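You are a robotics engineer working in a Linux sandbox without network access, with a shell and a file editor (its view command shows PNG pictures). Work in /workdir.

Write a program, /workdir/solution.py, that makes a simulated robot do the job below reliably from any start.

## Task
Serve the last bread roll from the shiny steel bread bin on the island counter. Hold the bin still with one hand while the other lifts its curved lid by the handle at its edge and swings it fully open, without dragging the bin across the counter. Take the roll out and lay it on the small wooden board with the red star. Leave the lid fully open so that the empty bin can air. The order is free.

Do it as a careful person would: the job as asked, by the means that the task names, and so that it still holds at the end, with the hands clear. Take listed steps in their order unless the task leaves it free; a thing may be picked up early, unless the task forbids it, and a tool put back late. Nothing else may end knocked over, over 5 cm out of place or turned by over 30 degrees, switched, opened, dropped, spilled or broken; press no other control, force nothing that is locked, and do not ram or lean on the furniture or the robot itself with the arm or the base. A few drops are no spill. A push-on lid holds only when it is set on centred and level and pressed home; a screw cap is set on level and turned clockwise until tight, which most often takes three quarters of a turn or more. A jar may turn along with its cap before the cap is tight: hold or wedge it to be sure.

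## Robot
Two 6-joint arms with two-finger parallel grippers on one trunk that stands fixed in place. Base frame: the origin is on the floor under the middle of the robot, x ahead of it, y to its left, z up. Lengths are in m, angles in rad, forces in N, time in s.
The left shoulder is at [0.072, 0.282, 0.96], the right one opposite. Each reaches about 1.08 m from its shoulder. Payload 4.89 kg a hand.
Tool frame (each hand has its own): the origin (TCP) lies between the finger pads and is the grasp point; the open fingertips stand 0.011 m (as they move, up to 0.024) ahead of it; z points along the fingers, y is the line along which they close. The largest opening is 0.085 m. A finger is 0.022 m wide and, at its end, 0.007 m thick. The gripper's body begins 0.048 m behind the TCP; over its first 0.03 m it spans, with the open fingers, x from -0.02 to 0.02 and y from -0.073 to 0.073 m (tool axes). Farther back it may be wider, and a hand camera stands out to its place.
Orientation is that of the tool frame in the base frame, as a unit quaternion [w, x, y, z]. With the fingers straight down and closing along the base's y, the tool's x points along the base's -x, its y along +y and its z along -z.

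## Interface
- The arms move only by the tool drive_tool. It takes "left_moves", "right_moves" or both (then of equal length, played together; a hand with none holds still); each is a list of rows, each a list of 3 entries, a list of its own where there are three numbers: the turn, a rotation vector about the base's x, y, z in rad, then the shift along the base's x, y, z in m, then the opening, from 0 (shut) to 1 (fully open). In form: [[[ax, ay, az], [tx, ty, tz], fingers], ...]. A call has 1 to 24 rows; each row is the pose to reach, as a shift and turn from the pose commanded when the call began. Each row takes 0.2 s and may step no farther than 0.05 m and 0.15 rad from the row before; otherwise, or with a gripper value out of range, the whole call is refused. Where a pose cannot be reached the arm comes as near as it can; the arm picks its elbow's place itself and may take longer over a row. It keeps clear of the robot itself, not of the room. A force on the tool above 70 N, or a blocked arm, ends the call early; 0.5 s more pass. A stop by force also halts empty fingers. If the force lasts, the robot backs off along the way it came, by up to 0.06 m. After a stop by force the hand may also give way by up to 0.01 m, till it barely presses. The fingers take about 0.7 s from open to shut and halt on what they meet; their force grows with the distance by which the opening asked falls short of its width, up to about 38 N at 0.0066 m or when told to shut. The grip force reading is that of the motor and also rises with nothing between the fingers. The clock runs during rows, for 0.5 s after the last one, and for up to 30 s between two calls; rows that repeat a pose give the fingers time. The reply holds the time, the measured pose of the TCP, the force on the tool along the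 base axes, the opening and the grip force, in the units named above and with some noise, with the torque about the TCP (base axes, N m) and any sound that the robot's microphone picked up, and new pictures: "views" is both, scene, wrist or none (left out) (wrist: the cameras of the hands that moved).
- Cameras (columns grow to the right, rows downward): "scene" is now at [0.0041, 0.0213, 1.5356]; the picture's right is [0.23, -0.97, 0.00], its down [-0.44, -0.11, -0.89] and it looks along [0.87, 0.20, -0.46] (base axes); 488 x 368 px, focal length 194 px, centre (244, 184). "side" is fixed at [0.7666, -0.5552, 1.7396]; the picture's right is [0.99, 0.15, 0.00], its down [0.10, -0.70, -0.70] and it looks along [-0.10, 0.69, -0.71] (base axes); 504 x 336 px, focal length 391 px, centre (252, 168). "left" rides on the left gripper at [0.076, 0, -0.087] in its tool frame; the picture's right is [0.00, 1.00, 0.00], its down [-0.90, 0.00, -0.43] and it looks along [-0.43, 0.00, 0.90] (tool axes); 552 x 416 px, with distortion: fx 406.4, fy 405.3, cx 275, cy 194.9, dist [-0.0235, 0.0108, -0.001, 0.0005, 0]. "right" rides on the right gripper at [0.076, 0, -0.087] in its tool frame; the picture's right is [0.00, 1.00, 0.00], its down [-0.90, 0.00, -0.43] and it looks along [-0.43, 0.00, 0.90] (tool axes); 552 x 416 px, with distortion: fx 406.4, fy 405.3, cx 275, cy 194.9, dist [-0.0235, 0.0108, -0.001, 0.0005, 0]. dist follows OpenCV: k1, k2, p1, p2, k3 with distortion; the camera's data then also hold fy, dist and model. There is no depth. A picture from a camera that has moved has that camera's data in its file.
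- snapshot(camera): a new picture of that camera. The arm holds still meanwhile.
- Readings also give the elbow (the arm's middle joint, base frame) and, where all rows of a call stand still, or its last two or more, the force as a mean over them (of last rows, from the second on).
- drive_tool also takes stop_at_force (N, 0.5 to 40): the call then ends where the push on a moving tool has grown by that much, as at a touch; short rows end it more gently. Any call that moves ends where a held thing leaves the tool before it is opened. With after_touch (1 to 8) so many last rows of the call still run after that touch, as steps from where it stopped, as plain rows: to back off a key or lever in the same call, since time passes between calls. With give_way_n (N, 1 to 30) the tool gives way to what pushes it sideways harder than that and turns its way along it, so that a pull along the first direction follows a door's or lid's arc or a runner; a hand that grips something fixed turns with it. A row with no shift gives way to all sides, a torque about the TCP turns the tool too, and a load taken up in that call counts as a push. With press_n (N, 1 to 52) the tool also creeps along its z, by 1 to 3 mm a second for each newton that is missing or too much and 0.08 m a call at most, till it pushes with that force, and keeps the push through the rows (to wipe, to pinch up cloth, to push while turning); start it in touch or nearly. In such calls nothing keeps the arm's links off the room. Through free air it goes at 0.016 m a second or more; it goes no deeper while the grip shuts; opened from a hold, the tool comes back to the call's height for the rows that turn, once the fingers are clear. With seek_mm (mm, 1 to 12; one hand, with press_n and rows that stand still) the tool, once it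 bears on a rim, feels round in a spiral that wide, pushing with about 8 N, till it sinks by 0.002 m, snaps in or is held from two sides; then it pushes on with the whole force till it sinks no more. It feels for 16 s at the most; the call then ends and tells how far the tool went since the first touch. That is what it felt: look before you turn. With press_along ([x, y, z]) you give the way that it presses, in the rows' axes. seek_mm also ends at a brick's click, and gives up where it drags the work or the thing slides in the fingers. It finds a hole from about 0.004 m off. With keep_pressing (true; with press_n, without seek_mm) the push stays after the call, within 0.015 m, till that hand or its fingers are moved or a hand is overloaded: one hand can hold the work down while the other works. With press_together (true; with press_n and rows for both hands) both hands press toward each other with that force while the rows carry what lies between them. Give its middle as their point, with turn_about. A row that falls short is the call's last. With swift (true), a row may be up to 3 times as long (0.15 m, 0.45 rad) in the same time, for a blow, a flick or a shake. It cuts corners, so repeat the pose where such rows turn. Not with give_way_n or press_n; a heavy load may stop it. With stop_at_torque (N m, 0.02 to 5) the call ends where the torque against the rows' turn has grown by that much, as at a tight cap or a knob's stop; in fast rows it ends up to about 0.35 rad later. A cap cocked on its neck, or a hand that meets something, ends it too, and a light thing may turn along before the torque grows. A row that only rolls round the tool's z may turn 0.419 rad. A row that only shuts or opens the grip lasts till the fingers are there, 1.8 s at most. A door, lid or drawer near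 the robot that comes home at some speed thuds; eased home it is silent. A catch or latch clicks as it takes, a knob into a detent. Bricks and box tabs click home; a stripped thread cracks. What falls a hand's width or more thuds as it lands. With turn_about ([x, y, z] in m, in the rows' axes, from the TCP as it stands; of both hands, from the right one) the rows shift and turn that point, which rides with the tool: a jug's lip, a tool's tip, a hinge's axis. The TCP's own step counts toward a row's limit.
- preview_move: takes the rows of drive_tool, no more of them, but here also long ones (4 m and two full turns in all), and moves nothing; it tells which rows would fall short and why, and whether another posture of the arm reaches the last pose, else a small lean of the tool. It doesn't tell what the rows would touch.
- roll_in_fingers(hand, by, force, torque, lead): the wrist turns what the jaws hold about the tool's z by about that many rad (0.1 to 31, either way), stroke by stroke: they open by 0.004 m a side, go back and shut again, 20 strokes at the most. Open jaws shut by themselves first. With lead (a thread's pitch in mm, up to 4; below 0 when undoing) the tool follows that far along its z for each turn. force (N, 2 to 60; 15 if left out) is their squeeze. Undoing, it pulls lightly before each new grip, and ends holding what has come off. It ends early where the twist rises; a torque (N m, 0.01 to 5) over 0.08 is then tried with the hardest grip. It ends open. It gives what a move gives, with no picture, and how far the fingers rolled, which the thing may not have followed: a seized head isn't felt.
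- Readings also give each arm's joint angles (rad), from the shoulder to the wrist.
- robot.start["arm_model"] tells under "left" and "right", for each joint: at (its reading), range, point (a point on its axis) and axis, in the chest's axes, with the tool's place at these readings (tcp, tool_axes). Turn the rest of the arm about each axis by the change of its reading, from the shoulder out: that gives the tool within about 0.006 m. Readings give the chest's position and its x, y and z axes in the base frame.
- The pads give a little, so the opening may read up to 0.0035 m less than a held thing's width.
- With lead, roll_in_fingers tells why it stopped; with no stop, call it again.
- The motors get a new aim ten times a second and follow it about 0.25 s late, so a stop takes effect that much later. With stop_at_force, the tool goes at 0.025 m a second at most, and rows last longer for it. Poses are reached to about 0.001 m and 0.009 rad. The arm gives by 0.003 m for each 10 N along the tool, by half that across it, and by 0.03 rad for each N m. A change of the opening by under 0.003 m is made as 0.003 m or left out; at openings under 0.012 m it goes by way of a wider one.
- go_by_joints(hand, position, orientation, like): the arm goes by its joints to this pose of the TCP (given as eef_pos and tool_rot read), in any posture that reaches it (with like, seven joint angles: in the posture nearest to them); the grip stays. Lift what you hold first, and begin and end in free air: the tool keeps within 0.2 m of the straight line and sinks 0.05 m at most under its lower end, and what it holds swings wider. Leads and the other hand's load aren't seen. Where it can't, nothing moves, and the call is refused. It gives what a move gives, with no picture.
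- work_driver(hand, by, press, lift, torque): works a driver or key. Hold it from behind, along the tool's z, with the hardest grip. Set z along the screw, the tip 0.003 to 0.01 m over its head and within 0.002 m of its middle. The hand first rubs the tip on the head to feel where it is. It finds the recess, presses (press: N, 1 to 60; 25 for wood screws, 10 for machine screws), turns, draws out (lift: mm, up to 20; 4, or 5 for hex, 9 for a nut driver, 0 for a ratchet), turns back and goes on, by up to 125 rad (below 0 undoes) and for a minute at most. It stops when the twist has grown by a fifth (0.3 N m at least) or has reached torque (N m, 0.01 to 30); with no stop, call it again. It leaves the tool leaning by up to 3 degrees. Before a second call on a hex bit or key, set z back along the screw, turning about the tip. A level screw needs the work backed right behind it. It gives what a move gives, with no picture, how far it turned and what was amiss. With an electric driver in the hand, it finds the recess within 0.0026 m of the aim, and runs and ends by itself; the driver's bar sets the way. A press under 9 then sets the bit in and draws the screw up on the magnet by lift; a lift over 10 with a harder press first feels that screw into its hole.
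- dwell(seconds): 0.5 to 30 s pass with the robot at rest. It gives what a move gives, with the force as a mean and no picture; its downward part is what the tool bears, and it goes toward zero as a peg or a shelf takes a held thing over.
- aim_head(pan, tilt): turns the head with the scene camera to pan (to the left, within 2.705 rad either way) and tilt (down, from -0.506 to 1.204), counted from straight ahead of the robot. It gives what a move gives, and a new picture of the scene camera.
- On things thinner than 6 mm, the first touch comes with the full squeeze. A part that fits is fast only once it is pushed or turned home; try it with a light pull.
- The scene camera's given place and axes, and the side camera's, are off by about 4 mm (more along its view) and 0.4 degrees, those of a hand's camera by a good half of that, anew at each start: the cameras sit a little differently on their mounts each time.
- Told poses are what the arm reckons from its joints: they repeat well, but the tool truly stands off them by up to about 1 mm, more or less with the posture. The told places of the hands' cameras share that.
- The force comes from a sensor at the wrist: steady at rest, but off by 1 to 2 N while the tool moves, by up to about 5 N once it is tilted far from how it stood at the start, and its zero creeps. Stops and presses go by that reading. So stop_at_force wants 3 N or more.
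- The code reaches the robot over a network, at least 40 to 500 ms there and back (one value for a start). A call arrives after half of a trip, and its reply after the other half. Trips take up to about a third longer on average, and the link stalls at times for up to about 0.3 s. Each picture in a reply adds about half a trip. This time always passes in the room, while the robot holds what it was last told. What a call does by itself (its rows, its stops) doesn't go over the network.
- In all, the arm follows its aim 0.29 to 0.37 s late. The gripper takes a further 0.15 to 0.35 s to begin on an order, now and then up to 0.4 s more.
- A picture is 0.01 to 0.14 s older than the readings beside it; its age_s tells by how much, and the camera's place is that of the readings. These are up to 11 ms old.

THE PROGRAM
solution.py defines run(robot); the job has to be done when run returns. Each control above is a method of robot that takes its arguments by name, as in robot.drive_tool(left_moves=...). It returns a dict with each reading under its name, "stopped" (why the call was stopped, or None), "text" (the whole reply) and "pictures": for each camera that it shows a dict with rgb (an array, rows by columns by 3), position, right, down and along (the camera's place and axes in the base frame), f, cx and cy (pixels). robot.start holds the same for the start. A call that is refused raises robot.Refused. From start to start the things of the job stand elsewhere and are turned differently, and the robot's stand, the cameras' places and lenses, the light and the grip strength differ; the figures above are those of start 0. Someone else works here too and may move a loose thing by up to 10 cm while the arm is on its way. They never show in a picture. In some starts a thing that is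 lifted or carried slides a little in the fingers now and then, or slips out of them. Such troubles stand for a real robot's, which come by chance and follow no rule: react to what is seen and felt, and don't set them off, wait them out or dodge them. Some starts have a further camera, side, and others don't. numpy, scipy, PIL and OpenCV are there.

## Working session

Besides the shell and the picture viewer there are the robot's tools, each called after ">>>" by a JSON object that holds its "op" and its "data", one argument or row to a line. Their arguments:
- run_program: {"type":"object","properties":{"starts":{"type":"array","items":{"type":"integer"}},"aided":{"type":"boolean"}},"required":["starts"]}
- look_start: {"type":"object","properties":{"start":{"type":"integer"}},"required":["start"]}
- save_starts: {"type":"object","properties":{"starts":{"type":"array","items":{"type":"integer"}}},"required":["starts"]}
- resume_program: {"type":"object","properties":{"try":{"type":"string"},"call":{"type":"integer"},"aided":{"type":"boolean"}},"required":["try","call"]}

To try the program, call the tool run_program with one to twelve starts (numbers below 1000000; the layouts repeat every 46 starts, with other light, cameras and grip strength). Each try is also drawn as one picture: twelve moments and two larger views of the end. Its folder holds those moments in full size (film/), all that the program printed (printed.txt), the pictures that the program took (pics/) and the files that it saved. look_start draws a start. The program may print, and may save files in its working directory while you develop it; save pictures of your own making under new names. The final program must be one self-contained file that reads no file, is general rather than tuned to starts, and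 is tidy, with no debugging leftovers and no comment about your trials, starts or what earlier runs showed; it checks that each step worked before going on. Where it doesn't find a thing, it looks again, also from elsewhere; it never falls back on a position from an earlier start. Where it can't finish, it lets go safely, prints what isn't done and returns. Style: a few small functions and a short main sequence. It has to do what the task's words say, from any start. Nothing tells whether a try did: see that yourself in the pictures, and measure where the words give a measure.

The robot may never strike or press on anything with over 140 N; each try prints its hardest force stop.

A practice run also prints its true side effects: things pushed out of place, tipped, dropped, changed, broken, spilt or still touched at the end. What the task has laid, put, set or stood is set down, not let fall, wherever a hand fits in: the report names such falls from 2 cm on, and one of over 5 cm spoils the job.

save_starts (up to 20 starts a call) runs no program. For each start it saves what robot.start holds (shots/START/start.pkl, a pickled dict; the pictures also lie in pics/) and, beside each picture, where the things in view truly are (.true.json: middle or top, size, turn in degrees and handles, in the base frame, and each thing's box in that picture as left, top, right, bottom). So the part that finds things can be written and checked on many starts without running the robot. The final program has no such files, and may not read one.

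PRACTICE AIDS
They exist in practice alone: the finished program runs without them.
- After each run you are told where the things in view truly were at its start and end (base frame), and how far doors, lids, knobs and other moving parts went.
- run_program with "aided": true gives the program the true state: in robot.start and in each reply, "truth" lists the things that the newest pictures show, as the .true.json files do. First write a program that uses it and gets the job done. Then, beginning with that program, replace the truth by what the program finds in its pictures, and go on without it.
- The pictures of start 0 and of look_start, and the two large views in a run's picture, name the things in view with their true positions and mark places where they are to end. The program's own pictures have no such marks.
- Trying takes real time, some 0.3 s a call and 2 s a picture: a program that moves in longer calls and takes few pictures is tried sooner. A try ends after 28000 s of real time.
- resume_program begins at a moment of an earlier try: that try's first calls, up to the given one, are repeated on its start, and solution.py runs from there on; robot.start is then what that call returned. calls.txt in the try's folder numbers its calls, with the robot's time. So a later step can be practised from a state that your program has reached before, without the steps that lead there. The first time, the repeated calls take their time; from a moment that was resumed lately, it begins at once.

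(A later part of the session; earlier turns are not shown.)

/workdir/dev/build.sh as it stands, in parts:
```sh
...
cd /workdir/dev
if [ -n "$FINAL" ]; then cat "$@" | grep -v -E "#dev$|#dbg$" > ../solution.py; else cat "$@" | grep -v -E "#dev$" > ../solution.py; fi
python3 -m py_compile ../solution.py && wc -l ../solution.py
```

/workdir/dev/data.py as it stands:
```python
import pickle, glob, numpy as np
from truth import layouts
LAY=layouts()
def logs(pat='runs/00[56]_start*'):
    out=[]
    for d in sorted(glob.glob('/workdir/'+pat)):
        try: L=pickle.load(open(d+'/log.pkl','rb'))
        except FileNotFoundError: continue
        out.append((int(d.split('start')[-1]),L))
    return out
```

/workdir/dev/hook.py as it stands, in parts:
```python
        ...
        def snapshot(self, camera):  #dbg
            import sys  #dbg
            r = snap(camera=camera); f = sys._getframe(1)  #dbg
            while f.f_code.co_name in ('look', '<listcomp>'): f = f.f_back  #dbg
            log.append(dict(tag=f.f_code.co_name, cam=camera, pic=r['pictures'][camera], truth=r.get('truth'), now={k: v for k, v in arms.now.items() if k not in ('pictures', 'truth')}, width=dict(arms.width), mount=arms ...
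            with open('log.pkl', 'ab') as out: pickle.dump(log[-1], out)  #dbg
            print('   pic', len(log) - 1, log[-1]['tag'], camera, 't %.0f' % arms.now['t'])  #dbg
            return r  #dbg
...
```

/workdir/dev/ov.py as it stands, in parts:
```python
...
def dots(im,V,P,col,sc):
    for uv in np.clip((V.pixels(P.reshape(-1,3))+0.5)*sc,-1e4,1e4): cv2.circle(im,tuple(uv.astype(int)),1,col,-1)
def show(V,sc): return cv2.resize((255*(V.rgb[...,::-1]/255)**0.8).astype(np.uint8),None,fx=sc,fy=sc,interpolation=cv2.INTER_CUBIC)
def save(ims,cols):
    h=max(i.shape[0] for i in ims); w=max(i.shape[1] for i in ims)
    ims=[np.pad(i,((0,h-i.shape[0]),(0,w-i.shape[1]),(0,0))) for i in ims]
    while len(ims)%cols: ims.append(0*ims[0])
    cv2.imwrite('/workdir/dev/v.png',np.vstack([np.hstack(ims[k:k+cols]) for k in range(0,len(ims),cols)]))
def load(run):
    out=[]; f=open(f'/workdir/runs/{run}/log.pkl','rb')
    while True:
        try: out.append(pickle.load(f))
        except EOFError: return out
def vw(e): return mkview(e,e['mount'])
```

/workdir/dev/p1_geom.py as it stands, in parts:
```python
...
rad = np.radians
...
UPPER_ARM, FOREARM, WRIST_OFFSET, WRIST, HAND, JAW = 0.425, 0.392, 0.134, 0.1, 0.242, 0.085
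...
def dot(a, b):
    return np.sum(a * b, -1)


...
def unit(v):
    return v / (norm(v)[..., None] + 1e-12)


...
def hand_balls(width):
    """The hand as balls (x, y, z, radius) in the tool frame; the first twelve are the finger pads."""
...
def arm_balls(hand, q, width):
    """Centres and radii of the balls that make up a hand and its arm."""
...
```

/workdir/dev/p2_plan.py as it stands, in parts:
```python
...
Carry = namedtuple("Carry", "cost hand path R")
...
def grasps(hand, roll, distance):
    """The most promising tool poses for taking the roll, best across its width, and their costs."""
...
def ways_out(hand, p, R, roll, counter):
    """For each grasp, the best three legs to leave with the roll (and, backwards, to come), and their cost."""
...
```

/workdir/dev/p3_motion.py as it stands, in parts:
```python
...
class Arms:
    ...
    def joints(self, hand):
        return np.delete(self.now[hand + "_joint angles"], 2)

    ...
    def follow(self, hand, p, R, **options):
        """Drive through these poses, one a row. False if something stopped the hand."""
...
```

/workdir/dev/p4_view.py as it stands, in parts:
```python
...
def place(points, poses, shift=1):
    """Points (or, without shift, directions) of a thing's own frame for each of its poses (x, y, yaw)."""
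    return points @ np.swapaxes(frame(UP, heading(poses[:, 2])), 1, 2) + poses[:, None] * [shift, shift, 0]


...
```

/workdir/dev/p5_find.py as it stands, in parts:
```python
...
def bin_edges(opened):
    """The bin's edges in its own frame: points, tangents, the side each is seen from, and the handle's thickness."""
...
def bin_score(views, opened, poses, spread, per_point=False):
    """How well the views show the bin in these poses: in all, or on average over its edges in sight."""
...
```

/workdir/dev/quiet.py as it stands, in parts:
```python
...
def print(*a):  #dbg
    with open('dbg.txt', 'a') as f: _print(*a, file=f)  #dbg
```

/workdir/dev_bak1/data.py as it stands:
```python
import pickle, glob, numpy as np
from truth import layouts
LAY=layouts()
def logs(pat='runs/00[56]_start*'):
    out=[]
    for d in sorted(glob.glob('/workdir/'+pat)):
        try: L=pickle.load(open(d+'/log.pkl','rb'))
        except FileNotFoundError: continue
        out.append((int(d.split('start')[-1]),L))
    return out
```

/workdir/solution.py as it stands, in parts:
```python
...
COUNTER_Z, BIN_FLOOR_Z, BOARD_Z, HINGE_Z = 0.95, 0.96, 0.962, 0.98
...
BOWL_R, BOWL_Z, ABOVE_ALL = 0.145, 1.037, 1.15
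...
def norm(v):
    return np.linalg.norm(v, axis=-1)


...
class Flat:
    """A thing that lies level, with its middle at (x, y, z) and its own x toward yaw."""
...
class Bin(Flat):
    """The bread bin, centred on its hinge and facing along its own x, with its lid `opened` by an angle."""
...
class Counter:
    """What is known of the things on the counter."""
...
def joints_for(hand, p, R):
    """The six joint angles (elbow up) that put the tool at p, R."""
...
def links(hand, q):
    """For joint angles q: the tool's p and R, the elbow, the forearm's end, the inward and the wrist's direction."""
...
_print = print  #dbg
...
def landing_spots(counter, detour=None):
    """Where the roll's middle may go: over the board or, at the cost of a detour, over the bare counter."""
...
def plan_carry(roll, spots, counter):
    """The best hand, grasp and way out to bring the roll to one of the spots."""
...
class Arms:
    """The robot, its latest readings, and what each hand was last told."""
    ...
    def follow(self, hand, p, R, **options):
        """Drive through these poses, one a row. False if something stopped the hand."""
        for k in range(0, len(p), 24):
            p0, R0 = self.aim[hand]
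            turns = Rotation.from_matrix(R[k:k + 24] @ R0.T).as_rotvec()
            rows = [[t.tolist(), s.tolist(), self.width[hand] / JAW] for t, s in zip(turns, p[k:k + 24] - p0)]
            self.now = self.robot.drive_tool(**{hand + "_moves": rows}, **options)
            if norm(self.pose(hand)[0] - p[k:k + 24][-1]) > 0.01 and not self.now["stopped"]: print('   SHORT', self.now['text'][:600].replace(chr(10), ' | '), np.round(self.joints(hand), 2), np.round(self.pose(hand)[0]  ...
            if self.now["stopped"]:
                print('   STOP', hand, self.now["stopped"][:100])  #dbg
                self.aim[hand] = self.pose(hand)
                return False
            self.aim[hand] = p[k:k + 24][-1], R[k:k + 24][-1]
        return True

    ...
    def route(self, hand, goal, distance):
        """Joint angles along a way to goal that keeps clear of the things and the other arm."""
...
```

```bash
cd /workdir/runs; cat 013_start15/dbg.txt | cut -c1-700 | head -50; echo; grep -v -E "pic|route" 013_start19/dbg.txt | cut -c1-500; grep -l SHORT 013*/dbg.txt
```

```text
   mount [-0.0023 -0.0018  0.004 ] 1.68
   mount [-0.0047 -0.0053  0.0027] 1.91
SURVEY
   route left lack 0.000 gaps 0.139 0.141 min 0.139 bend 0.00
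   travel left [-0.0004 -0.0008  0.0006] rows 10
   route right lack 0.000 gaps 0.124 0.137 min 0.124 bend 0.00
   travel right [ 0.0005 -0.0001  0.    ] rows 9
   pic 0 survey left t 5
   pic 1 survey right t 5
   pic 2 survey scene t 5
   pic 3 survey side t 5
   lid 1 margin 47 edges alone 1
   fit_bin [0.8217 0.3003 2.578 ] [0.83 1.09] opened 1.0
   board [ 0.814  -0.009   3.5932] 3.12 [1.14, 1.22, 0.41, 0.35]
   bowl [ 0.8327 -0.3273  0.    ] 2.86
OPEN 0.1573883047989376 right [ 1.    1.57  0.    0.31 -0.42 -1.  ] [ 0.    0.26 -0.26 -1.  ]
   route left lack 0.000 gaps 0.141 0.075 min 0.063 bend 0.00
   travel left [-0.0004  0.0005  0.0005] rows 26
   route right lack 0.000 gaps 0.137 0.059 min 0.059 bend 0.00
   travel right [-0.0006  0.0002  0.0004] rows 13
   pic 4 try_opening right t 26
   pic 5 try_opening left t 26
   fit_bin [0.8243 0.301  2.578 ] [1.24 0.36] opened 1.0
SURVEY
   route left lack 0.000 gaps 0.068 0.005 min 0.005 bend 0.00
   travel left [ 0.0002 -0.0001 -0.0005] rows 26
   route right lack 0.000 gaps 0.004 0.137 min 0.004 bend 0.00
   travel right [ 0.0015 -0.0012 -0.0005] rows 13
   pic 6 survey left t 37
   pic 7 survey right t 37
   pic 8 survey scene t 37
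   pic 9 survey side t 37
   lid 1 margin 48 edges alone 1
   fit_bin [0.8217 0.3003 2.574 ] [0.79 1.09] opened 1.0
   board [ 0.814  -0.009   3.5932] 3.11 [1.13, 1.22, 0.41, 0.35]
OPEN 0.15877362010942944 right [ 1.    1.57  0.    0.31 -0.42 -1.  ] [ 0.    0.26 -0.26 -1.  ]
   route left lack 0.000 gaps 0.141 0.075 min 0.063 bend 0.00
   travel left [ 0.0004  0.0004 -0.0003] rows 26
   route right lack 0.000 gaps 0.137 0.059 min 0.059 bend 0.00
   travel right [ 0.0003 -0.0001  0.0003] rows 13
   pic 10 try_opening right t 50
   pic 11 try_opening left t 50
   fit_bin [0.8247 0.3007 2.574 ] [1.24 0.33] opened 1.0
SURVEY
   route left lack 0.000 gaps 0.068 0.003 min 0.003 bend 0.00
   travel left [-0.0002  0.0012  0.0001] rows 26
   route right lack 0.000 gaps 0.004 0.137 min 0.004 bend 0.00
   travel right [ 0.0005 -0.0005 -0.0007] rows 13
   pic 12 survey left t 60
   pic 13 survey right t 60

   mount [-0.0015 -0.0025  0.0018] 1.97
   mount [-0.0002  0.0018 -0.0022] 1.99
SURVEY
   travel left [ 0.0004 -0.      0.0002] rows 10
   travel right [0.0002 0.0001 0.0005] rows 9
   lid 0 margin 40 edges alone 0
   fit_bin [0.8913 0.192  2.1337] [0.97 0.99] opened 0.0
   board [ 0.862  -0.123   4.7364] 3.94 [0.9, 1.26, 0.74, 1.03]
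   bowl [ 0.8913 -0.3813  0.    ] 3.09
OPEN 0.25100475390424787 right [ 1.    1.57  0.    0.31  0.42 -1.  ] [ 0.35  0.26 -0.26 -1.  ]
   travel left [-0.0002  0.0005 -0.0003] rows 28
   travel right [-0.0002  0.0006  0.001 ] rows 11
   fit_bin [0.892  0.1913 2.1337] [1.34 0.6 ] opened 0.0
   STOP right stopped in row 14 (right hand): the force on the tool changed by as much as was asked; the commanded
   touch right push -0.4 [-0.     -0.      0.0054]
   STOP right stopped in row 5 (right hand): the force on the tool changed by as much as was asked; the commanded 
   touch right push -0.3 [-0.0001 -0.      0.0053]
   hold [-0.0005 -0.0005 -0.0009] [-1.1  1.5 24.9]
   swing 0.3 0.008 [0.0, 1.3, 2.3]
   swing 76.5 0.008 [1.2, 2.2, 0.6]
   swing 76.5 0.008 [1.2, 2.2, 0.6]
   swing 76.5 0.008 [1.2, 2.2, 0.6]
   STOP left stopped in row 3 (left hand): the force on the tool changed by as much as was asked; the commanded p
   swing 77.5 0.008 [3.6, 1.5, -0.4]
   STOP left stopped in row 4 (left hand): the force on the tool changed by as much as was asked; the commanded p
   swing 78.1 0.008 [2.7, 0.3, 0.3]
   STOP left stopped in row 4 (left hand): the force on the tool changed by as much as was asked; the commanded p
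   SHORT t: 68.5 | left_eef_pos: [0.869, 0.1858, 1.1842] | left_tool_rot: [0.044, 0.937, 0.288, 0.193] | left_contact_force: [-0.6, -0.3, 1.2] | left_moment: [0.04, -0.01, 0.03] | left_gripper_width: 0.0224 | left_finger_force: 0.1 | left_joint angles: [0.147, 0.677, 0.0, 0.693, 1.759, 1.655, -2.414] | left_elbow: [0.323, 0.3741, 1.291] | right_eef_pos: [0.7537, 0.0997, 1.1646] | right_tool_rot: [0.089, -0.302, 0.918, 0.242] | right_contact_force: [-0.2, 1.9, -0.6] | right_moment: [-0.21, -0.02,
SURVEY
   travel left [-0.0001  0.0005 -0.0001] rows 28
   travel right [ 0.0003 -0.0002  0.0001] rows 11
   lid 78 margin 45 edges alone 79
   fit_bin [0.892  0.1913 2.1337] [0.89 1.03] opened 78.1
   board [ 0.862  -0.123   4.7364] 4.03 [0.94, 1.26, 0.72, 1.11]
OPEN 0.1809427473533049 right [ 1.    1.57  0.    0.31  0.63 -1.  ] [ 0.    0.   -0.52 -1.  ]
   travel left [-0.0009 -0.0001  0.0013] rows 28
   travel right [ 0.0004 -0.0006 -0.0014] rows 10
   fit_bin [0.8927 0.1907 2.1337] [1.34 0.67] opened 78.1
   STOP right stopped in row 14 (right hand): the force on the tool changed by as much as was asked; the commanded
   touch right push 0.4 [0.0001 0.0001 0.0052]
   STOP right stopped in row 5 (right hand): the force on the tool changed by as much as was asked; the commanded 
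   touch right push 0.3 [-0.0001 -0.0001  0.0051]
   hold [-0.0006 -0.0007 -0.0011] [-1.6 -1.1 22.9]
   swing 78.2 0.0077 [2.6, 0.1, 1.0]
   swing 78.2 0.0077 [2.6, 0.1, 1.0]
   swing 78.2 0.0077 [2.6, 0.1, 1.0]
   swing 78.2 0.0077 [2.6, 0.1, 1.0]
   STOP left stopped in row 4 (left hand): the force on the tool changed by as much as was asked; the commanded p
   swing 79.4 0.0077 [3.1, -0.6, 1.8]
   STOP left stopped in row 9 (left hand): the force on the tool changed by as much as was asked; the commanded p
   swing 81.4 0.0077 [2.8, 0.7, 1.4]
   SHORT t: 125.4 | left_eef_pos: [0.8853, 0.2026, 1.182] | left_tool_rot: [0.204, 0.938, 0.273, 0.057] | left_contact_force: [0.2, 0.0, 0.7] | left_moment: [0.05, 0.04, -0.01] | left_gripper_width: 0.0224 | left_finger_force: 0.0 | left_joint angles: [-0.002, 0.791, 0.0, 0.468, 1.492, 1.213, -2.534] | left_elbow: [0.3621, 0.414, 1.2589] | right_eef_pos: [0.7574, 0.0956, 1.1638] | right_tool_rot: [0.059, -0.306, 0.889, 0.335] | right_contact_force: [-0.6, 1.1, -1.1] | right_moment: [-0.06, -0.03
SURVEY
   travel left [-0.0012  0.0001  0.001 ] rows 28
   travel right [-0.0004  0.0004 -0.0006] rows 11
   lid 81 margin 30 edges alone 66
   fit_bin [0.8917 0.1913 2.1337] [0.85 1.1 ] opened 81.4
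   board [ 0.862  -0.123   4.7484] 4.04 [0.94, 1.26, 0.72, 1.12]
LOCATE
   roll [0.9388 0.248  0.4836] 0.95 [1.0, -0.05]
   look left 0.11
   travel left [ 0.0002 -0.0001  0.0003] rows 10
   roll [0.9396 0.2502 3.6732] 0.96 [0.96]
   carry left [0.72 0.02 0.  ] z [ 0.56 -0.14 -0.82] x [-0.79  0.21 -0.57]
   carry right [231.26 129.99   0.42] z [ 0.71  0.54 -0.45] x [0.28 0.37 0.89]
CARRY left 0.74
   travel left [ 0.0003 -0.0003  0.    ] rows 14
   roll [0.9402 0.2526 0.176 ] 0.86 [0.86]
   shift [0.     0.0025 0.    ]
   holds 0.0529 [0.6, 0.8, 1.4]
LAY [ 0.857 -0.123  0.99 ] 0.00
   travel left [-0.0001  0.0008 -0.0007] rows 56
   holds 0.0524 [1.0, 0.7, 1.3]
   board [ 0.863  -0.124   4.7222] 2.69 [1.03, 0.37, 0.36, 0.93]
   STOP left stopped in row 24 (left hand): the force on the tool changed by as much as was asked; the commanded 
   touch left push 1.9 [0.0004 0.0005 0.0236]
   set down True [ 0.0004  0.0005 -0.0013]
SURVEY
   travel left [-0.0002  0.0001  0.0005] rows 17
   lid 82 margin 29 edges alone 66
   fit_bin [0.8913 0.1913 2.1337] [0.84 1.16] opened 81.4
   board [ 0.862  -0.124   4.7364] 3.77 [0.81, 1.24, 0.62, 1.1]
LOCATE
   roll [ 0.8624 -0.121   0.5672] 1.54 [0.68, 0.85]
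   look right 0.02
   travel right [0.0001 0.     0.0001] rows 6
   roll [ 0.8644 -0.121   3.6652] 0.90 [0.9]
SURVEY
   travel right [-0.0002 -0.0009 -0.0017] rows 6
   lid 82 margin 32 edges alone 66
   fit_bin [0.8913 0.1913 2.1337] [0.85 1.12] opened 81.4
   board [ 0.862  -0.123   4.7364] 3.77 [0.81, 1.25, 0.63, 1.08]
Done: the roll lies on the board and the lid is fully open.
013_start10/dbg.txt
013_start11/dbg.txt
013_start12/dbg.txt
013_start13/dbg.txt
013_start14/dbg.txt
013_start16/dbg.txt
013_start18/dbg.txt
013_start19/dbg.txt
013_start20/dbg.txt
013_start21/dbg.txt
013_start3/dbg.txt
```

```bash
cd /workdir/runs; grep -H SHORT 013*/dbg.txt | sed 's/SHORT.*\[\(.*\)\] \[/ \1 [/' | cut -c1-150; for f in 01[03]*/dbg.txt; do echo -n "$f: "; grep swing $f | awk '{printf "%s ", $2}'; grep -E "^   hold " $f | tr '\n' ' '; grep -m1 -A1 "try_opening" $f >/dev/null; echo; done; grep -h -A1 "pic 5 try_opening" 01[03]*/dbg.txt | grep fit_bin
```

```text
013_start10/dbg.txt:    -0.13  0.38  1.2   1.59  0.88 -0.48 [ 0.    -0.001 -0.011]
013_start11/dbg.txt:     0.44  0.8   0.7   2.19  1.5  -1.15 [ 0.    -0.001 -0.018]
013_start12/dbg.txt:    0.38 0.56 1.13 2.14 0.79 0.19 [-0.    -0.    -0.014]
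013_start13/dbg.txt:    -0.18  0.2   1.44  1.66  0.88 -0.47 [ 0.    -0.001 -0.013]
013_start14/dbg.txt:     0.38  0.67  0.78  1.56  0.89 -0.33 [ 0.     0.    -0.014]
013_start16/dbg.txt:     0.3   0.64  0.97  2.3   1.5  -1.14 [ 0.     0.    -0.016]
013_start18/dbg.txt:    0.4  0.62 0.92 1.92 0.97 0.1  [ 0.     0.    -0.015]
013_start19/dbg.txt:     0.36  0.81  0.5   1.52  1.09 -0.23 [ 0.    -0.    -0.016]
013_start19/dbg.txt:     0.3   0.84  0.48  1.44  0.88 -0.32 [ 0.     0.    -0.016]
013_start20/dbg.txt:     0.49  0.75  0.68  1.94  1.68 -0.7  [ 0.     0.    -0.017]
013_start21/dbg.txt:     0.27  0.88  0.66  2.35  1.18 -1.51 [-0.     0.    -0.017]
013_start3/dbg.txt:     0.38  0.82  0.56  1.9   1.54 -0.96 [ 0.    -0.    -0.017]
010_start0/dbg.txt: 0.2 76.0 76.0 76.0 81.8 81.8    hold [-0.     -0.0004 -0.0006] [ 2.3  0.8 22.5] 
010_start10/dbg.txt: -0.1 77.5 77.5 77.5 81.4 81.4    hold [-0.      0.0002 -0.0011] [ 0.8 -1.7 22.8] 
010_start2/dbg.txt: 0.4 75.9 75.9 75.9 82.0 82.0    hold [-0.0001 -0.0008 -0.0011] [ 5.8  2.  24.7] 
010_start25/dbg.txt: 0.3 76.1 76.1 76.1 82.0 82.0    hold [0.0001 0.0002 0.0001] [ 2.1  1.5 20.7] 
010_start29/dbg.txt: 0.2 76.2 76.2 76.2 81.9 81.9    hold [-0.0008 -0.0003  0.0008] [ 0.8  1.3 23.5] 
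010_start3/dbg.txt: 0.1 76.3 76.3 76.3 81.4 81.4    hold [ 0.0006 -0.0004 -0.0001] [ 5.1  2.3 23.4] 
010_start4/dbg.txt: 0.0 75.7 75.7 75.7 81.1 81.5    hold [-0.0002 -0.001  -0.0011] [-3.1 -2.3 25.2] 
010_start5/dbg.txt: -0.1 77.4 77.4 77.4 81.3 81.3    hold [-0.0002  0.0008 -0.0004] [-1.6 -1.6 25.6] 
010_start6/dbg.txt: 0.3 76.1 76.1 76.1 81.9 81.9    hold [-0.0009  0.0001 -0.0005] [ 3.3  1.8 26. ] 
010_start7/dbg.txt: 0.2 75.9 75.9 75.9 81.4 81.4    hold [-0.0003 -0.0005 -0.0005] [ 1.8  1.1 22.7] 
010_start8/dbg.txt: 0.4 75.8 75.8 75.8 82.1 82.1    hold [-0.001  -0.0009 -0.0013] [ 1.8  0.4 23.6] 
010_start9/dbg.txt: 0.3 75.9 75.9 75.9 82.1 82.1    hold [-0.0006 -0.0004 -0.0018] [ 1.8  0.3 23.4] 
013_start10/dbg.txt: -0.2 77.4 77.4 77.4 81.6 81.6    hold [ 0.0002  0.0007 -0.0011] [-2.7 -1.7 20.7] 
013_start11/dbg.txt: 0.1 75.7 75.7 75.7 82.0 82.0    hold [-0.0003 -0.0001 -0.0011] [ 5.4  2.2 26.1] 
013_start12/dbg.txt: 0.3 76.3 76.3 76.3 82.3 82.3    hold [-0.     -0.0004  0.0001] [ 0.6  1.  25.5] 
013_start13/dbg.txt: 0.5 75.9 75.9 75.9 82.2 82.2    hold [-0.0001  0.0006  0.0003] [ 0.6 -1.4 27.9] 
013_start14/dbg.txt: -0.1 77.6 77.6 77.6 81.4 81.4    hold [ 0.     -0.0007 -0.0004] [ 0.6  1.1 24. ] 
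013_start15/dbg.txt: 
013_start16/dbg.txt: -0.1 77.9 77.9 77.9 81.6 81.6    hold [-0.0006  0.     -0.001 ] [ 1.1  0.5 23.1] 
013_start18/dbg.txt: 0.2 76.1 76.1 76.1 81.7 81.7    hold [ 0.0003 -0.0003  0.0007] [ 3.   3.2 24.7] 
013_start19/dbg.txt: 0.3 76.5 76.5 76.5 77.5 78.1 78.2 78.2 78.2 78.2 79.4 81.4    hold [-0.0005 -0.0005 -0.0009] [-1.1  1.5 24.9]    hold [-0.0006 -0.0007 -0.0011] [-1.6 -1.1 22.9] 
013_start20/dbg.txt: 0.2 76.3 76.3 76.3 80.2 81.5    hold [-0.0004 -0.0008 -0.0015] [ 2.7  0.8 25.8] 
013_start21/dbg.txt: 0.2 75.7 75.7 75.7 81.8 81.8    hold [-0.0001 -0.0005 -0.0007] [ 6.1  2.7 24.5] 
013_start3/dbg.txt: -0.2 77.6 77.6 77.6 81.4 81.4    hold [-0.0009 -0.0002  0.    ] [ 3.9  1.9 25. ] 
   fit_bin [0.909  0.2    3.1429] [1.4  0.79] opened 0.0
   fit_bin [0.9007 0.1703 4.4622] [1.14 0.7 ] opened 0.0
   fit_bin [0.8943 0.1783 3.1349] [1.2  0.85] opened 0.0
   fit_bin [0.8603 0.1733 1.9697] [1.22 0.67] opened 0.0
   fit_bin [0.854  0.22   2.2191] [1.19 0.65] opened 0.0
   fit_bin [0.8743 0.2117 2.9869] [1.2  0.71] opened 0.0
   fit_bin [0.8127 0.2027 2.1444] [1.27 0.69] opened 0.0
   fit_bin [0.8233 0.1657 4.2128] [0.92 0.76] opened 0.0
   fit_bin [0.9593 0.1473 3.1416] [1.07 0.77] opened 0.0
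   fit_bin [0.9103 0.1497 3.1429] [1.16 0.55] opened 0.0
   fit_bin [0.9067 0.2313 2.7934] [1.05 0.71] opened 0.0
   fit_bin [0.8723 0.2203 2.7974] [1.21 0.61] opened 0.0
   fit_bin [0.9003 0.1703 4.4629] [1.21 0.67] opened 0.0
   fit_bin [0.8237 0.271  3.2783] [1.18 0.82] opened 0.0
   fit_bin [0.8273 0.204  1.8115] [1.32 0.64] opened 0.0
   fit_bin [0.8393 0.1967 4.5217] [0.98 0.73] opened 0.0
   fit_bin [0.797  0.2397 2.2231] [1.18 0.58] opened 0.0
   fit_bin [0.8243 0.301  2.578 ] [1.24 0.36] opened 1.0
   fit_bin [0.8597 0.1503 3.1436] [1.38 0.79] opened 0.0
   fit_bin [0.8497 0.2037 1.885 ] [1.12 0.65] opened 0.0
   fit_bin [0.892  0.1913 2.1337] [1.34 0.6 ] opened 0.0
   fit_bin [0.8483 0.2457 2.7974] [1.24 0.71] opened 0.0
   fit_bin [0.8423 0.204  3.6632] [1.17 0.7 ] opened 0.0
   fit_bin [0.8743 0.2117 2.9849] [1.21 0.69] opened 0.0
```

```bash
cd /workdir/dev; cat > v11.py <<'E'
import sys
from ov import *
ims=[]
for run,k,pose,op in (('013_start15',5,(0.8243,0.301,2.578),1),('013_start15',5,(0.8243,0.301,2.578),0),('013_start15',5,LAY[15]['bin'],0),('013_start15',4,(0.8243,0.301,2.578),0)):
    e=load(run)[k]; V=vw(e); im=show(V,1.7)
    pts,tan,faces,radius=bin_edges(rad(op)); P=np.array([pose])
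    pts,tan,faces=place(pts,P)[0],place(tan,P,0)[0],place(faces,P,0)[0]
    sight=unit(V.eye-pts); outline=pts+radius[:,None]*unit(np.cross(sight,tan)); facing=dot(faces,sight)>0.1
    dots(im,V,outline[facing],(0,255,0),1.7); ims.append(im)
    print(bin_score([V],rad(op),P,0.001,True))
save(ims,2)
E
python v11.py
```

```text
[0.3569518]
[0.7150867]
[0.61972207]
[1.2872058]
```

View /workdir/dev/v.png

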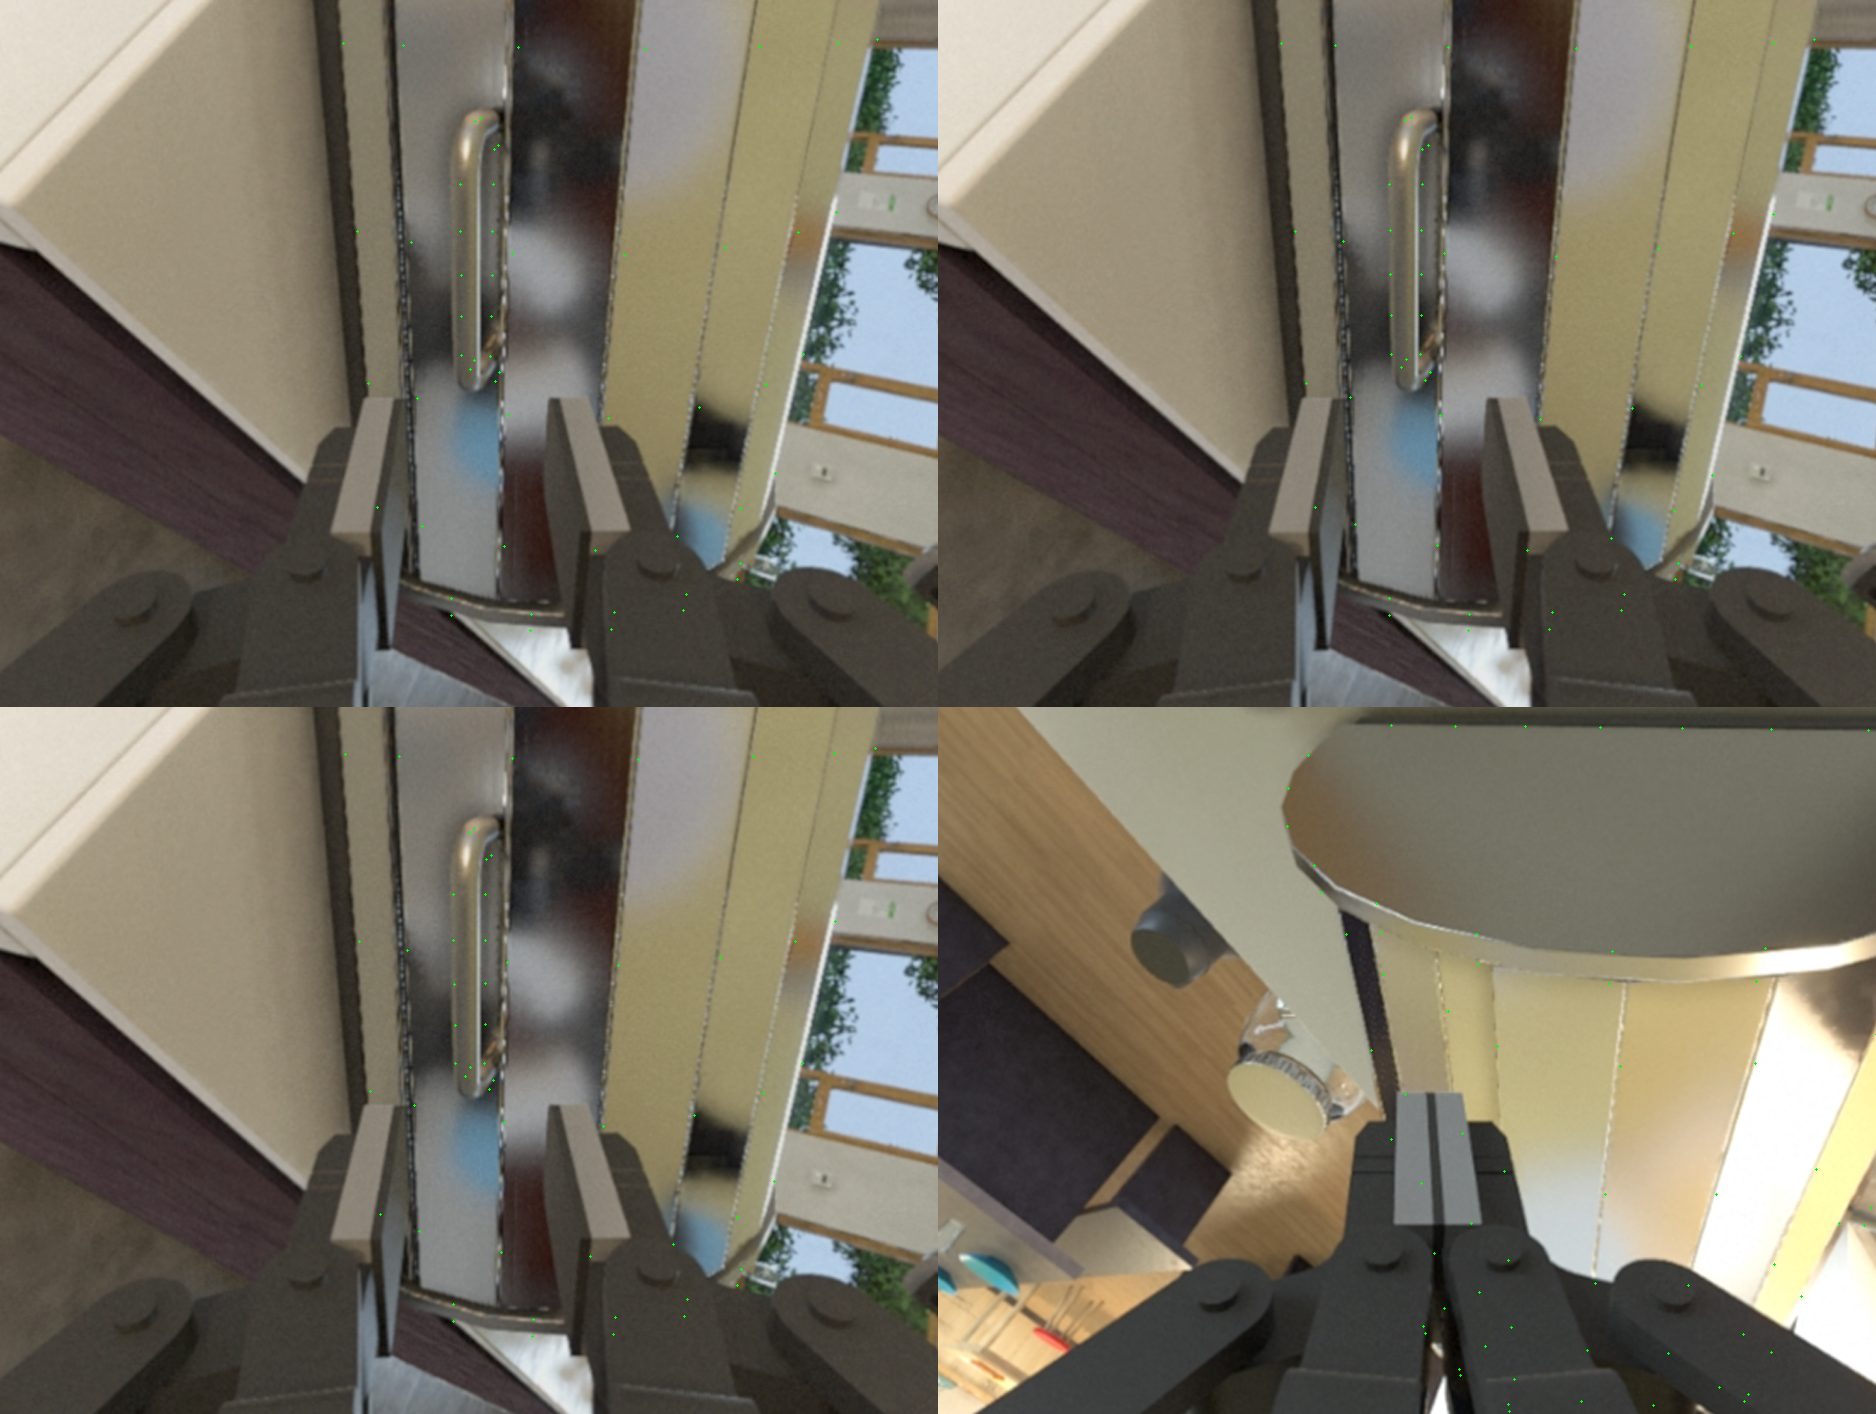

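```bash
cd /workdir; python - <<'E'
s=open('runs/010_start3/solution.py').read()
s=s.replace('''            if self.now["stopped"]:
''','''            if norm(self.pose(hand)[0] - p[k:k + 24][-1]) > 0.03 and not self.now["stopped"]:
                _print('SHORT', self.now['text'], np.round([joints_for(hand, a, b) for a, b in zip(p, R)], 2), np.round(p, 3)); raise SystemExit
            if self.now["stopped"]:
''')
open('solution.py','w').write(s)
E
```

```text
(no output)
```

>>> {"op": "run_program", "data": {
  "starts": [3]
}}

```text
start 3: the program ran to its end; ended at 146 s after 80 calls; force stops 0; side effects: none; picture: runs/014_start3/film.png
truly, at the start (base frame, m): bread bin middle [0.874, 0.211, 1.029], turned -99.0 degrees; bread bin lid middle [0.8, 0.223, 1.06], turned to -0.0 degrees (shut 0.0, open 82.0); breakfast board middle [0.836, -0.11, 0.956], turned -87.0 degrees
truly, at the end (base frame, m): bread bin middle [0.874, 0.211, 1.029], turned -99.0 degrees; bread bin lid middle [0.942, 0.201, 1.065], turned to 82.0 degrees (shut 0.0, open 82.0); bread roll middle [0.841, -0.112, 0.982]; breakfast board middle [0.836, -0.11, 0.956], turned -87.0 degrees
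truly, parts that move: bread bin lid turns from 0 (shut) to 82 (open) degrees: -0 at the start, -0 to 82 on the way, 82 at the end; tin cupboard top drawer slides from 0 (shut) to 225 (open) mm: 0 at the start, 0 to 0 on the way, 0 at the end
```

```bash
cd /workdir/dev; cat > t6.py <<'E'
import pickle,numpy as np,importlib.util
spec=importlib.util.spec_from_file_location('old','/workdir/runs/010_start3/solution.py'); old=importlib.util.module_from_spec(spec); spec.loader.exec_module(old); old.print=print
from ov import load
globals().update({k:v for k,v in vars(old).items() if not k.startswith('__')})
L=load('010_start3'); e=L[10]
c=Counter(); c.bin=Bin(0.8773,0.2097,2.9829,rad(81.4)); c.board=Flat(0.836,-0.108,0.036,BOARD_Z); c.bowl=Flat(0.89,-0.33,0,BOWL_Z)
roll=Flat(0.8612,0.2838,4.5168,0.981); P=plan_carry(roll,landing_spots(c),c)
a=Arms.__new__(Arms); a.now=e['now']; a.width=e['width']
way=a.route('left',joints_for('left',P.path[3],P.R),c.distance)
np.set_printoptions(suppress=True,linewidth=150)
print(np.c_[way,links('left',way)[0]].round(2)); print(P.path[3]+[-0.0493,0.1321,0.1338])
E
python t6.py; grep bowl ../runs/010_start3/dbg.txt; python -c "
import pickle
s=pickle.load(open('/workdir/shots/0/start.pkl','rb')); print([ (j['range']) for j in s['arm_model']['left']['joints']] if 'joints' in s['arm_model']['left'] else s['arm_model']['left'])"
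```

```text
   carry left [0.69 0.09 0.  ] z [ 0.4   0.54 -0.74] x [-0.44 -0.6  -0.67]
   carry right [1.0358e+02 5.4000e-01 5.0000e-02] z [ 0.55  0.52 -0.65] x [0.37 0.55 0.75]
   route left lack 0.000 gaps 0.140 0.059 min 0.059 bend 0.00
[[0.   0.29 1.19 1.73 1.57 0.   0.73 0.28 1.19]
 [0.01 0.3  1.21 1.75 1.59 0.05 0.73 0.28 1.18]
 [0.02 0.3  1.22 1.78 1.62 0.09 0.73 0.28 1.18]
 [0.03 0.31 1.23 1.8  1.65 0.14 0.73 0.28 1.17]
 [0.04 0.31 1.25 1.82 1.68 0.18 0.74 0.28 1.16]
 [0.05 0.32 1.26 1.85 1.71 0.22 0.74 0.28 1.15]
 [0.06 0.32 1.28 1.87 1.73 0.27 0.74 0.28 1.15]
 [0.07 0.33 1.29 1.89 1.76 0.31 0.74 0.28 1.14]
 [0.08 0.34 1.3  1.92 1.79 0.36 0.74 0.28 1.13]
 [0.09 0.34 1.32 1.94 1.82 0.4  0.74 0.28 1.13]
 [0.1  0.35 1.33 1.96 1.85 0.45 0.74 0.28 1.12]
 [0.11 0.35 1.35 1.99 1.87 0.49 0.75 0.28 1.11]
 [0.12 0.36 1.36 2.01 1.9  0.54 0.75 0.28 1.11]
 [0.13 0.37 1.37 2.03 1.93 0.58 0.75 0.28 1.1 ]
 [0.14 0.37 1.39 2.05 1.96 0.62 0.75 0.28 1.1 ]
 [0.15 0.38 1.4  2.08 1.99 0.67 0.75 0.28 1.09]
 [0.16 0.38 1.42 2.1  2.01 0.71 0.75 0.28 1.09]
 [0.17 0.39 1.43 2.12 2.04 0.76 0.75 0.28 1.08]
 [0.18 0.39 1.44 2.15 2.07 0.8  0.75 0.27 1.08]
 [0.19 0.4  1.46 2.17 2.1  0.85 0.75 0.27 1.07]
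 [0.2  0.41 1.47 2.19 2.13 0.89 0.74 0.27 1.07]
 [0.21 0.41 1.49 2.22 2.15 0.94 0.74 0.27 1.06]
 [0.22 0.42 1.5  2.24 2.18 0.98 0.74 0.27 1.06]
 [0.23 0.42 1.51 2.26 2.21 1.02 0.74 0.27 1.05]
 [0.24 0.43 1.53 2.29 2.24 1.07 0.74 0.27 1.05]]
[0.68964583 0.3992432  1.18473334]
   bowl [ 0.9213 -0.3833  0.    ] 1.95
{'at': [-0.08535, -0.18553, 0.0, 1.41092, 1.22382, 1.57045, -0.08587], 'range': [[-2.96706, 2.96706], [-1.65806, 1.95477], [0.0, 0.0], [0.03491, 2.86234], [-1.15192, 4.76475], [-2.96706, 2.96706], [-3.05433, 3.05433]], 'point': [[0.06, 0.42, 0.0], [0.0718, 0.2825, 0.0], [0.0718, 0.2825, 0.0], [-0.0175, 0.4063, 0.4177], [0.35, 0.4378, 0.5504], [0.3608, 0.3112, 0.5504], [0.4603, 0.3197, 0.4503]], 'axis': [[0.0, 0.0, -1.0], [-0.0852, 0.9964, 0.0], [0.0, 0.0, 0.0], [-0.0852, 0.9964, 0.0], [0.0852, -0.9964, 0.0], [0.9964, 0.0852, -0.0015], [0.0015, 0.0004, 1.0]], 'slides': [False, False, False, False, False, False, False], 'tcp': [0.4601, 0.3197, 0.3083], 'tool_axes': [[-1.0, 0.0006, 0.0015], [0.0006, 1.0, -0.0004], [-0.0015, -0.0004, -1.0]]}
```

```bash
cd /workdir/dev; python - <<'E'
s=open('t6.py').read()
s=s.replace("P=plan_carry(roll,landing_spots(c),c)","""p,R,cost=grasps('left',roll,c.distance); way,wc=ways_out('left',p,R,roll,c)
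k=(norm(R[:,:,2]-[0.59,0.67,-0.45])+norm(R[:,:,0]-[0.3,0.34,0.89])+0.01*cost).argmin(); P=Carry(0,'left',np.vstack([p[k],way[k]]),R[k]); print(R[k].round(2),cost[k],wc[k])""")
open('t6.py','w').write(s)
E
python t6.py
```

```text
[[ 0.3   0.75  0.59]
 [ 0.34 -0.66  0.67]
 [ 0.89  0.   -0.45]] 0.58777706103977 0.04464525703200927
   route left lack 0.000 gaps 0.140 0.042 min 0.042 bend 0.99
[[ 0.    0.29  1.19  1.73  1.57  0.    0.73  0.28  1.19]
 [ 0.    0.3   1.2   1.71  1.62 -0.13  0.72  0.3   1.18]
 [-0.    0.31  1.22  1.7   1.68 -0.26  0.72  0.31  1.16]
 [ 0.    0.31  1.23  1.69  1.75 -0.39  0.72  0.33  1.15]
 [ 0.    0.32  1.25  1.69  1.81 -0.52  0.71  0.34  1.14]
 [ 0.01  0.32  1.26  1.7   1.88 -0.65  0.71  0.36  1.14]
 [ 0.01  0.32  1.28  1.71  1.96 -0.79  0.71  0.37  1.14]
 [ 0.02  0.32  1.29  1.74  2.04 -0.92  0.71  0.38  1.14]
 [ 0.03  0.32  1.31  1.78  2.12 -1.05  0.71  0.39  1.15]
 [ 0.04  0.31  1.33  1.83  2.2  -1.18  0.72  0.4   1.16]
 [ 0.06  0.31  1.35  1.89  2.28 -1.31  0.72  0.41  1.18]
 [ 0.07  0.3   1.36  1.95  2.37 -1.43  0.72  0.41  1.19]
 [ 0.09  0.3   1.38  2.02  2.44 -1.55  0.72  0.41  1.21]
 [ 0.11  0.29  1.4   2.1   2.51 -1.66  0.72  0.41  1.23]
 [ 0.13  0.29  1.42  2.17  2.57 -1.77  0.72  0.41  1.24]
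 [ 0.15  0.3   1.43  2.25  2.62 -1.86  0.72  0.4   1.25]
 [ 0.17  0.31  1.45  2.32  2.66 -1.95  0.72  0.39  1.25]
 [ 0.19  0.32  1.46  2.39  2.68 -2.02  0.72  0.38  1.25]
 [ 0.2   0.33  1.48  2.45  2.69 -2.09  0.73  0.37  1.24]
 [ 0.22  0.36  1.49  2.51  2.69 -2.15  0.73  0.36  1.23]
 [ 0.24  0.38  1.5   2.56  2.67 -2.2   0.74  0.34  1.21]
 [ 0.25  0.41  1.51  2.61  2.64 -2.25  0.75  0.32  1.19]
 [ 0.27  0.45  1.51  2.65  2.61 -2.29  0.76  0.31  1.16]
 [ 0.28  0.48  1.52  2.69  2.56 -2.32  0.77  0.29  1.13]
 [ 0.3   0.52  1.53  2.73  2.52 -2.35  0.77  0.27  1.1 ]]
[0.72351522 0.40053081 1.23513742]
```

```bash
cd /workdir/dev; cat >> t6.py <<'E'
cen,r=arm_balls('left',way,JAW)
n=len(hand_balls(JAW))
d=norm(cen[:,:n,None]-cen[:,None,n:])-r[:n,None]-r[n:]
print(n, 'cam vs arm balls'); print(np.c_[way[:,4:],d[:,35]].round(3)[8:]); print('hand vs'); print(d[:,:39].min(1).round(3)[8:])
E
python t6.py | tail -37
```

```text
[0.72351522 0.40053081 1.23513742]
41 cam vs arm balls
[[ 2.117 -1.052  0.101  0.087  0.082  0.027  0.031  0.054  0.074  0.125  0.178  0.232  0.305  0.379  0.394  0.417  0.459]
 [ 2.2   -1.182  0.108  0.092  0.085  0.022  0.03   0.057  0.075  0.128  0.183  0.238  0.311  0.385  0.404  0.428  0.472]
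 [ 2.284 -1.309  0.114  0.097  0.087  0.02   0.032  0.062  0.077  0.132  0.188  0.243  0.317  0.391  0.412  0.439  0.485]
 [ 2.365 -1.432  0.12   0.101  0.09   0.022  0.036  0.067  0.081  0.137  0.192  0.248  0.322  0.396  0.418  0.448  0.496]
 [ 2.442 -1.55   0.126  0.106  0.092  0.027  0.041  0.072  0.086  0.141  0.196  0.252  0.326  0.4    0.422  0.455  0.504]
 [ 2.512 -1.661  0.132  0.11   0.094  0.034  0.048  0.078  0.091  0.145  0.2    0.255  0.328  0.402  0.425  0.459  0.511]
 [ 2.573 -1.765  0.137  0.113  0.096  0.042  0.055  0.084  0.096  0.148  0.202  0.256  0.329  0.403  0.425  0.462  0.515]
 [ 2.623 -1.861  0.141  0.117  0.098  0.049  0.061  0.089  0.1    0.15   0.203  0.257  0.329  0.402  0.425  0.463  0.518]
 [ 2.66  -1.947  0.145  0.119  0.1    0.056  0.067  0.093  0.103  0.152  0.204  0.257  0.329  0.401  0.423  0.463  0.519]
 [ 2.684 -2.025  0.148  0.122  0.101  0.062  0.072  0.097  0.106  0.154  0.204  0.257  0.328  0.4    0.422  0.462  0.519]
 [ 2.693 -2.093  0.15   0.124  0.102  0.067  0.076  0.1    0.109  0.155  0.205  0.257  0.327  0.399  0.42   0.462  0.519]
 [ 2.689 -2.152  0.153  0.125  0.103  0.071  0.08   0.103  0.111  0.157  0.206  0.257  0.327  0.399  0.42   0.461  0.519]
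 [ 2.673 -2.203  0.154  0.127  0.104  0.074  0.083  0.105  0.114  0.158  0.207  0.258  0.328  0.4    0.42   0.462  0.519]
 [ 2.645 -2.247  0.156  0.128  0.105  0.077  0.085  0.107  0.117  0.161  0.209  0.26   0.33   0.401  0.422  0.463  0.52 ]
 [ 2.608 -2.286  0.157  0.129  0.105  0.08   0.088  0.109  0.12   0.164  0.212  0.263  0.333  0.404  0.424  0.465  0.521]
 [ 2.565 -2.32   0.158  0.13   0.106  0.084  0.09   0.111  0.123  0.167  0.216  0.267  0.336  0.408  0.427  0.467  0.523]
 [ 2.519 -2.353  0.159  0.131  0.106  0.087  0.093  0.112  0.127  0.171  0.22   0.27   0.34   0.411  0.43   0.47   0.525]]
hand vs
[[ 0.038  0.002 -0.027  0.027  0.031  0.02   0.074  0.125  0.178  0.232  0.305  0.379  0.386  0.416  0.447]
 [ 0.038  0.002 -0.027  0.022  0.03   0.018  0.075  0.128  0.183  0.238  0.311  0.385  0.386  0.418  0.449]
 [ 0.038  0.002 -0.027  0.02   0.032  0.016  0.077  0.132  0.188  0.243  0.317  0.391  0.386  0.418  0.453]
 [ 0.038  0.002 -0.027  0.022  0.033  0.015  0.081  0.137  0.192  0.248  0.322  0.396  0.385  0.418  0.457]
 [ 0.038  0.002 -0.027  0.027  0.03   0.013  0.086  0.141  0.196  0.25   0.322  0.395  0.384  0.417  0.46 ]
 [ 0.038  0.002 -0.027  0.034  0.027  0.012  0.084  0.137  0.191  0.246  0.319  0.392  0.382  0.415  0.463]
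 [ 0.038  0.002 -0.027  0.022  0.024  0.011  0.076  0.13   0.185  0.241  0.315  0.389  0.379  0.412  0.464]
 [ 0.038  0.002 -0.027  0.012  0.022  0.011  0.07   0.125  0.18   0.236  0.31   0.384  0.375  0.409  0.461]
 [ 0.038  0.002 -0.027  0.006  0.02   0.01   0.065  0.12   0.176  0.232  0.306  0.38   0.372  0.406  0.458]
 [ 0.038  0.002 -0.027  0.003  0.019  0.01   0.062  0.117  0.173  0.228  0.302  0.377  0.368  0.402  0.455]
 [ 0.038  0.002 -0.027  0.002  0.019  0.01   0.06   0.115  0.17   0.226  0.3    0.374  0.365  0.399  0.452]
 [ 0.038  0.002 -0.027  0.003  0.019  0.01   0.06   0.115  0.17   0.225  0.299  0.371  0.362  0.396  0.449]
 [ 0.038  0.002 -0.027  0.004  0.02   0.01   0.061  0.116  0.17   0.226  0.297  0.369  0.359  0.394  0.446]
 [ 0.038  0.002 -0.027  0.006  0.021  0.01   0.064  0.118  0.173  0.225  0.295  0.367  0.358  0.392  0.444]
 [ 0.038  0.002 -0.027  0.01   0.022  0.011  0.067  0.121  0.173  0.224  0.294  0.366  0.356  0.39   0.442]
 [ 0.038  0.002 -0.027  0.014  0.024  0.011  0.072  0.125  0.173  0.224  0.294  0.365  0.355  0.389  0.441]
 [ 0.038  0.002 -0.027  0.019  0.026  0.012  0.076  0.125  0.173  0.224  0.293  0.365  0.354  0.387  0.439]]
```

```bash
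cd /workdir/dev; cat >> t6.py <<'E'
open('way.txt','w').write(repr(way.round(4).tolist()))
E
python t6.py >/dev/null; cat > x1.py <<E


def run(robot):
    robot.start["pictures"] = {c: robot.snapshot(camera=c)["pictures"][c] for c in ("left", "right", "scene")}
    arms = Arms(robot)
    way = np.array($(cat way.txt))
    way = np.stack([np.interp(np.arange(0, 24.1, 0.5), np.arange(25), q) for q in way.T], -1)
    ps, Rs = links("left", way)[:2]
    for k in range(0, 48, 4):
        p0, R0 = arms.aim["left"]
        rows = [[t.tolist(), s.tolist(), 1] for t, s in zip(Rotation.from_matrix(Rs[k:k + 4] @ R0.T).as_rotvec(), ps[k:k + 4] - p0)]
        _print(k, way[k + 3].round(2), robot.preview_move(left_moves=rows)["text"][:500])
        arms.follow("left", ps[k:k + 4], Rs[k:k + 4])
        _print("   got", arms.joints("left"), np.round(arms.pose("left")[0] - ps[k + 3], 3), arms.now["stopped"], arms.now["text"].split("head pan")[-1][20:])
        if norm(arms.pose("left")[0] - ps[k + 3]) > 0.02:
            _print(arms.now["text"]); break
E
./build.sh p1_geom.py quiet.py hook.py p2_plan.py p4_view.py p5_find.py p3_motion.py p6_job.py x1.py
```

```text
1007 ../solution.py
```

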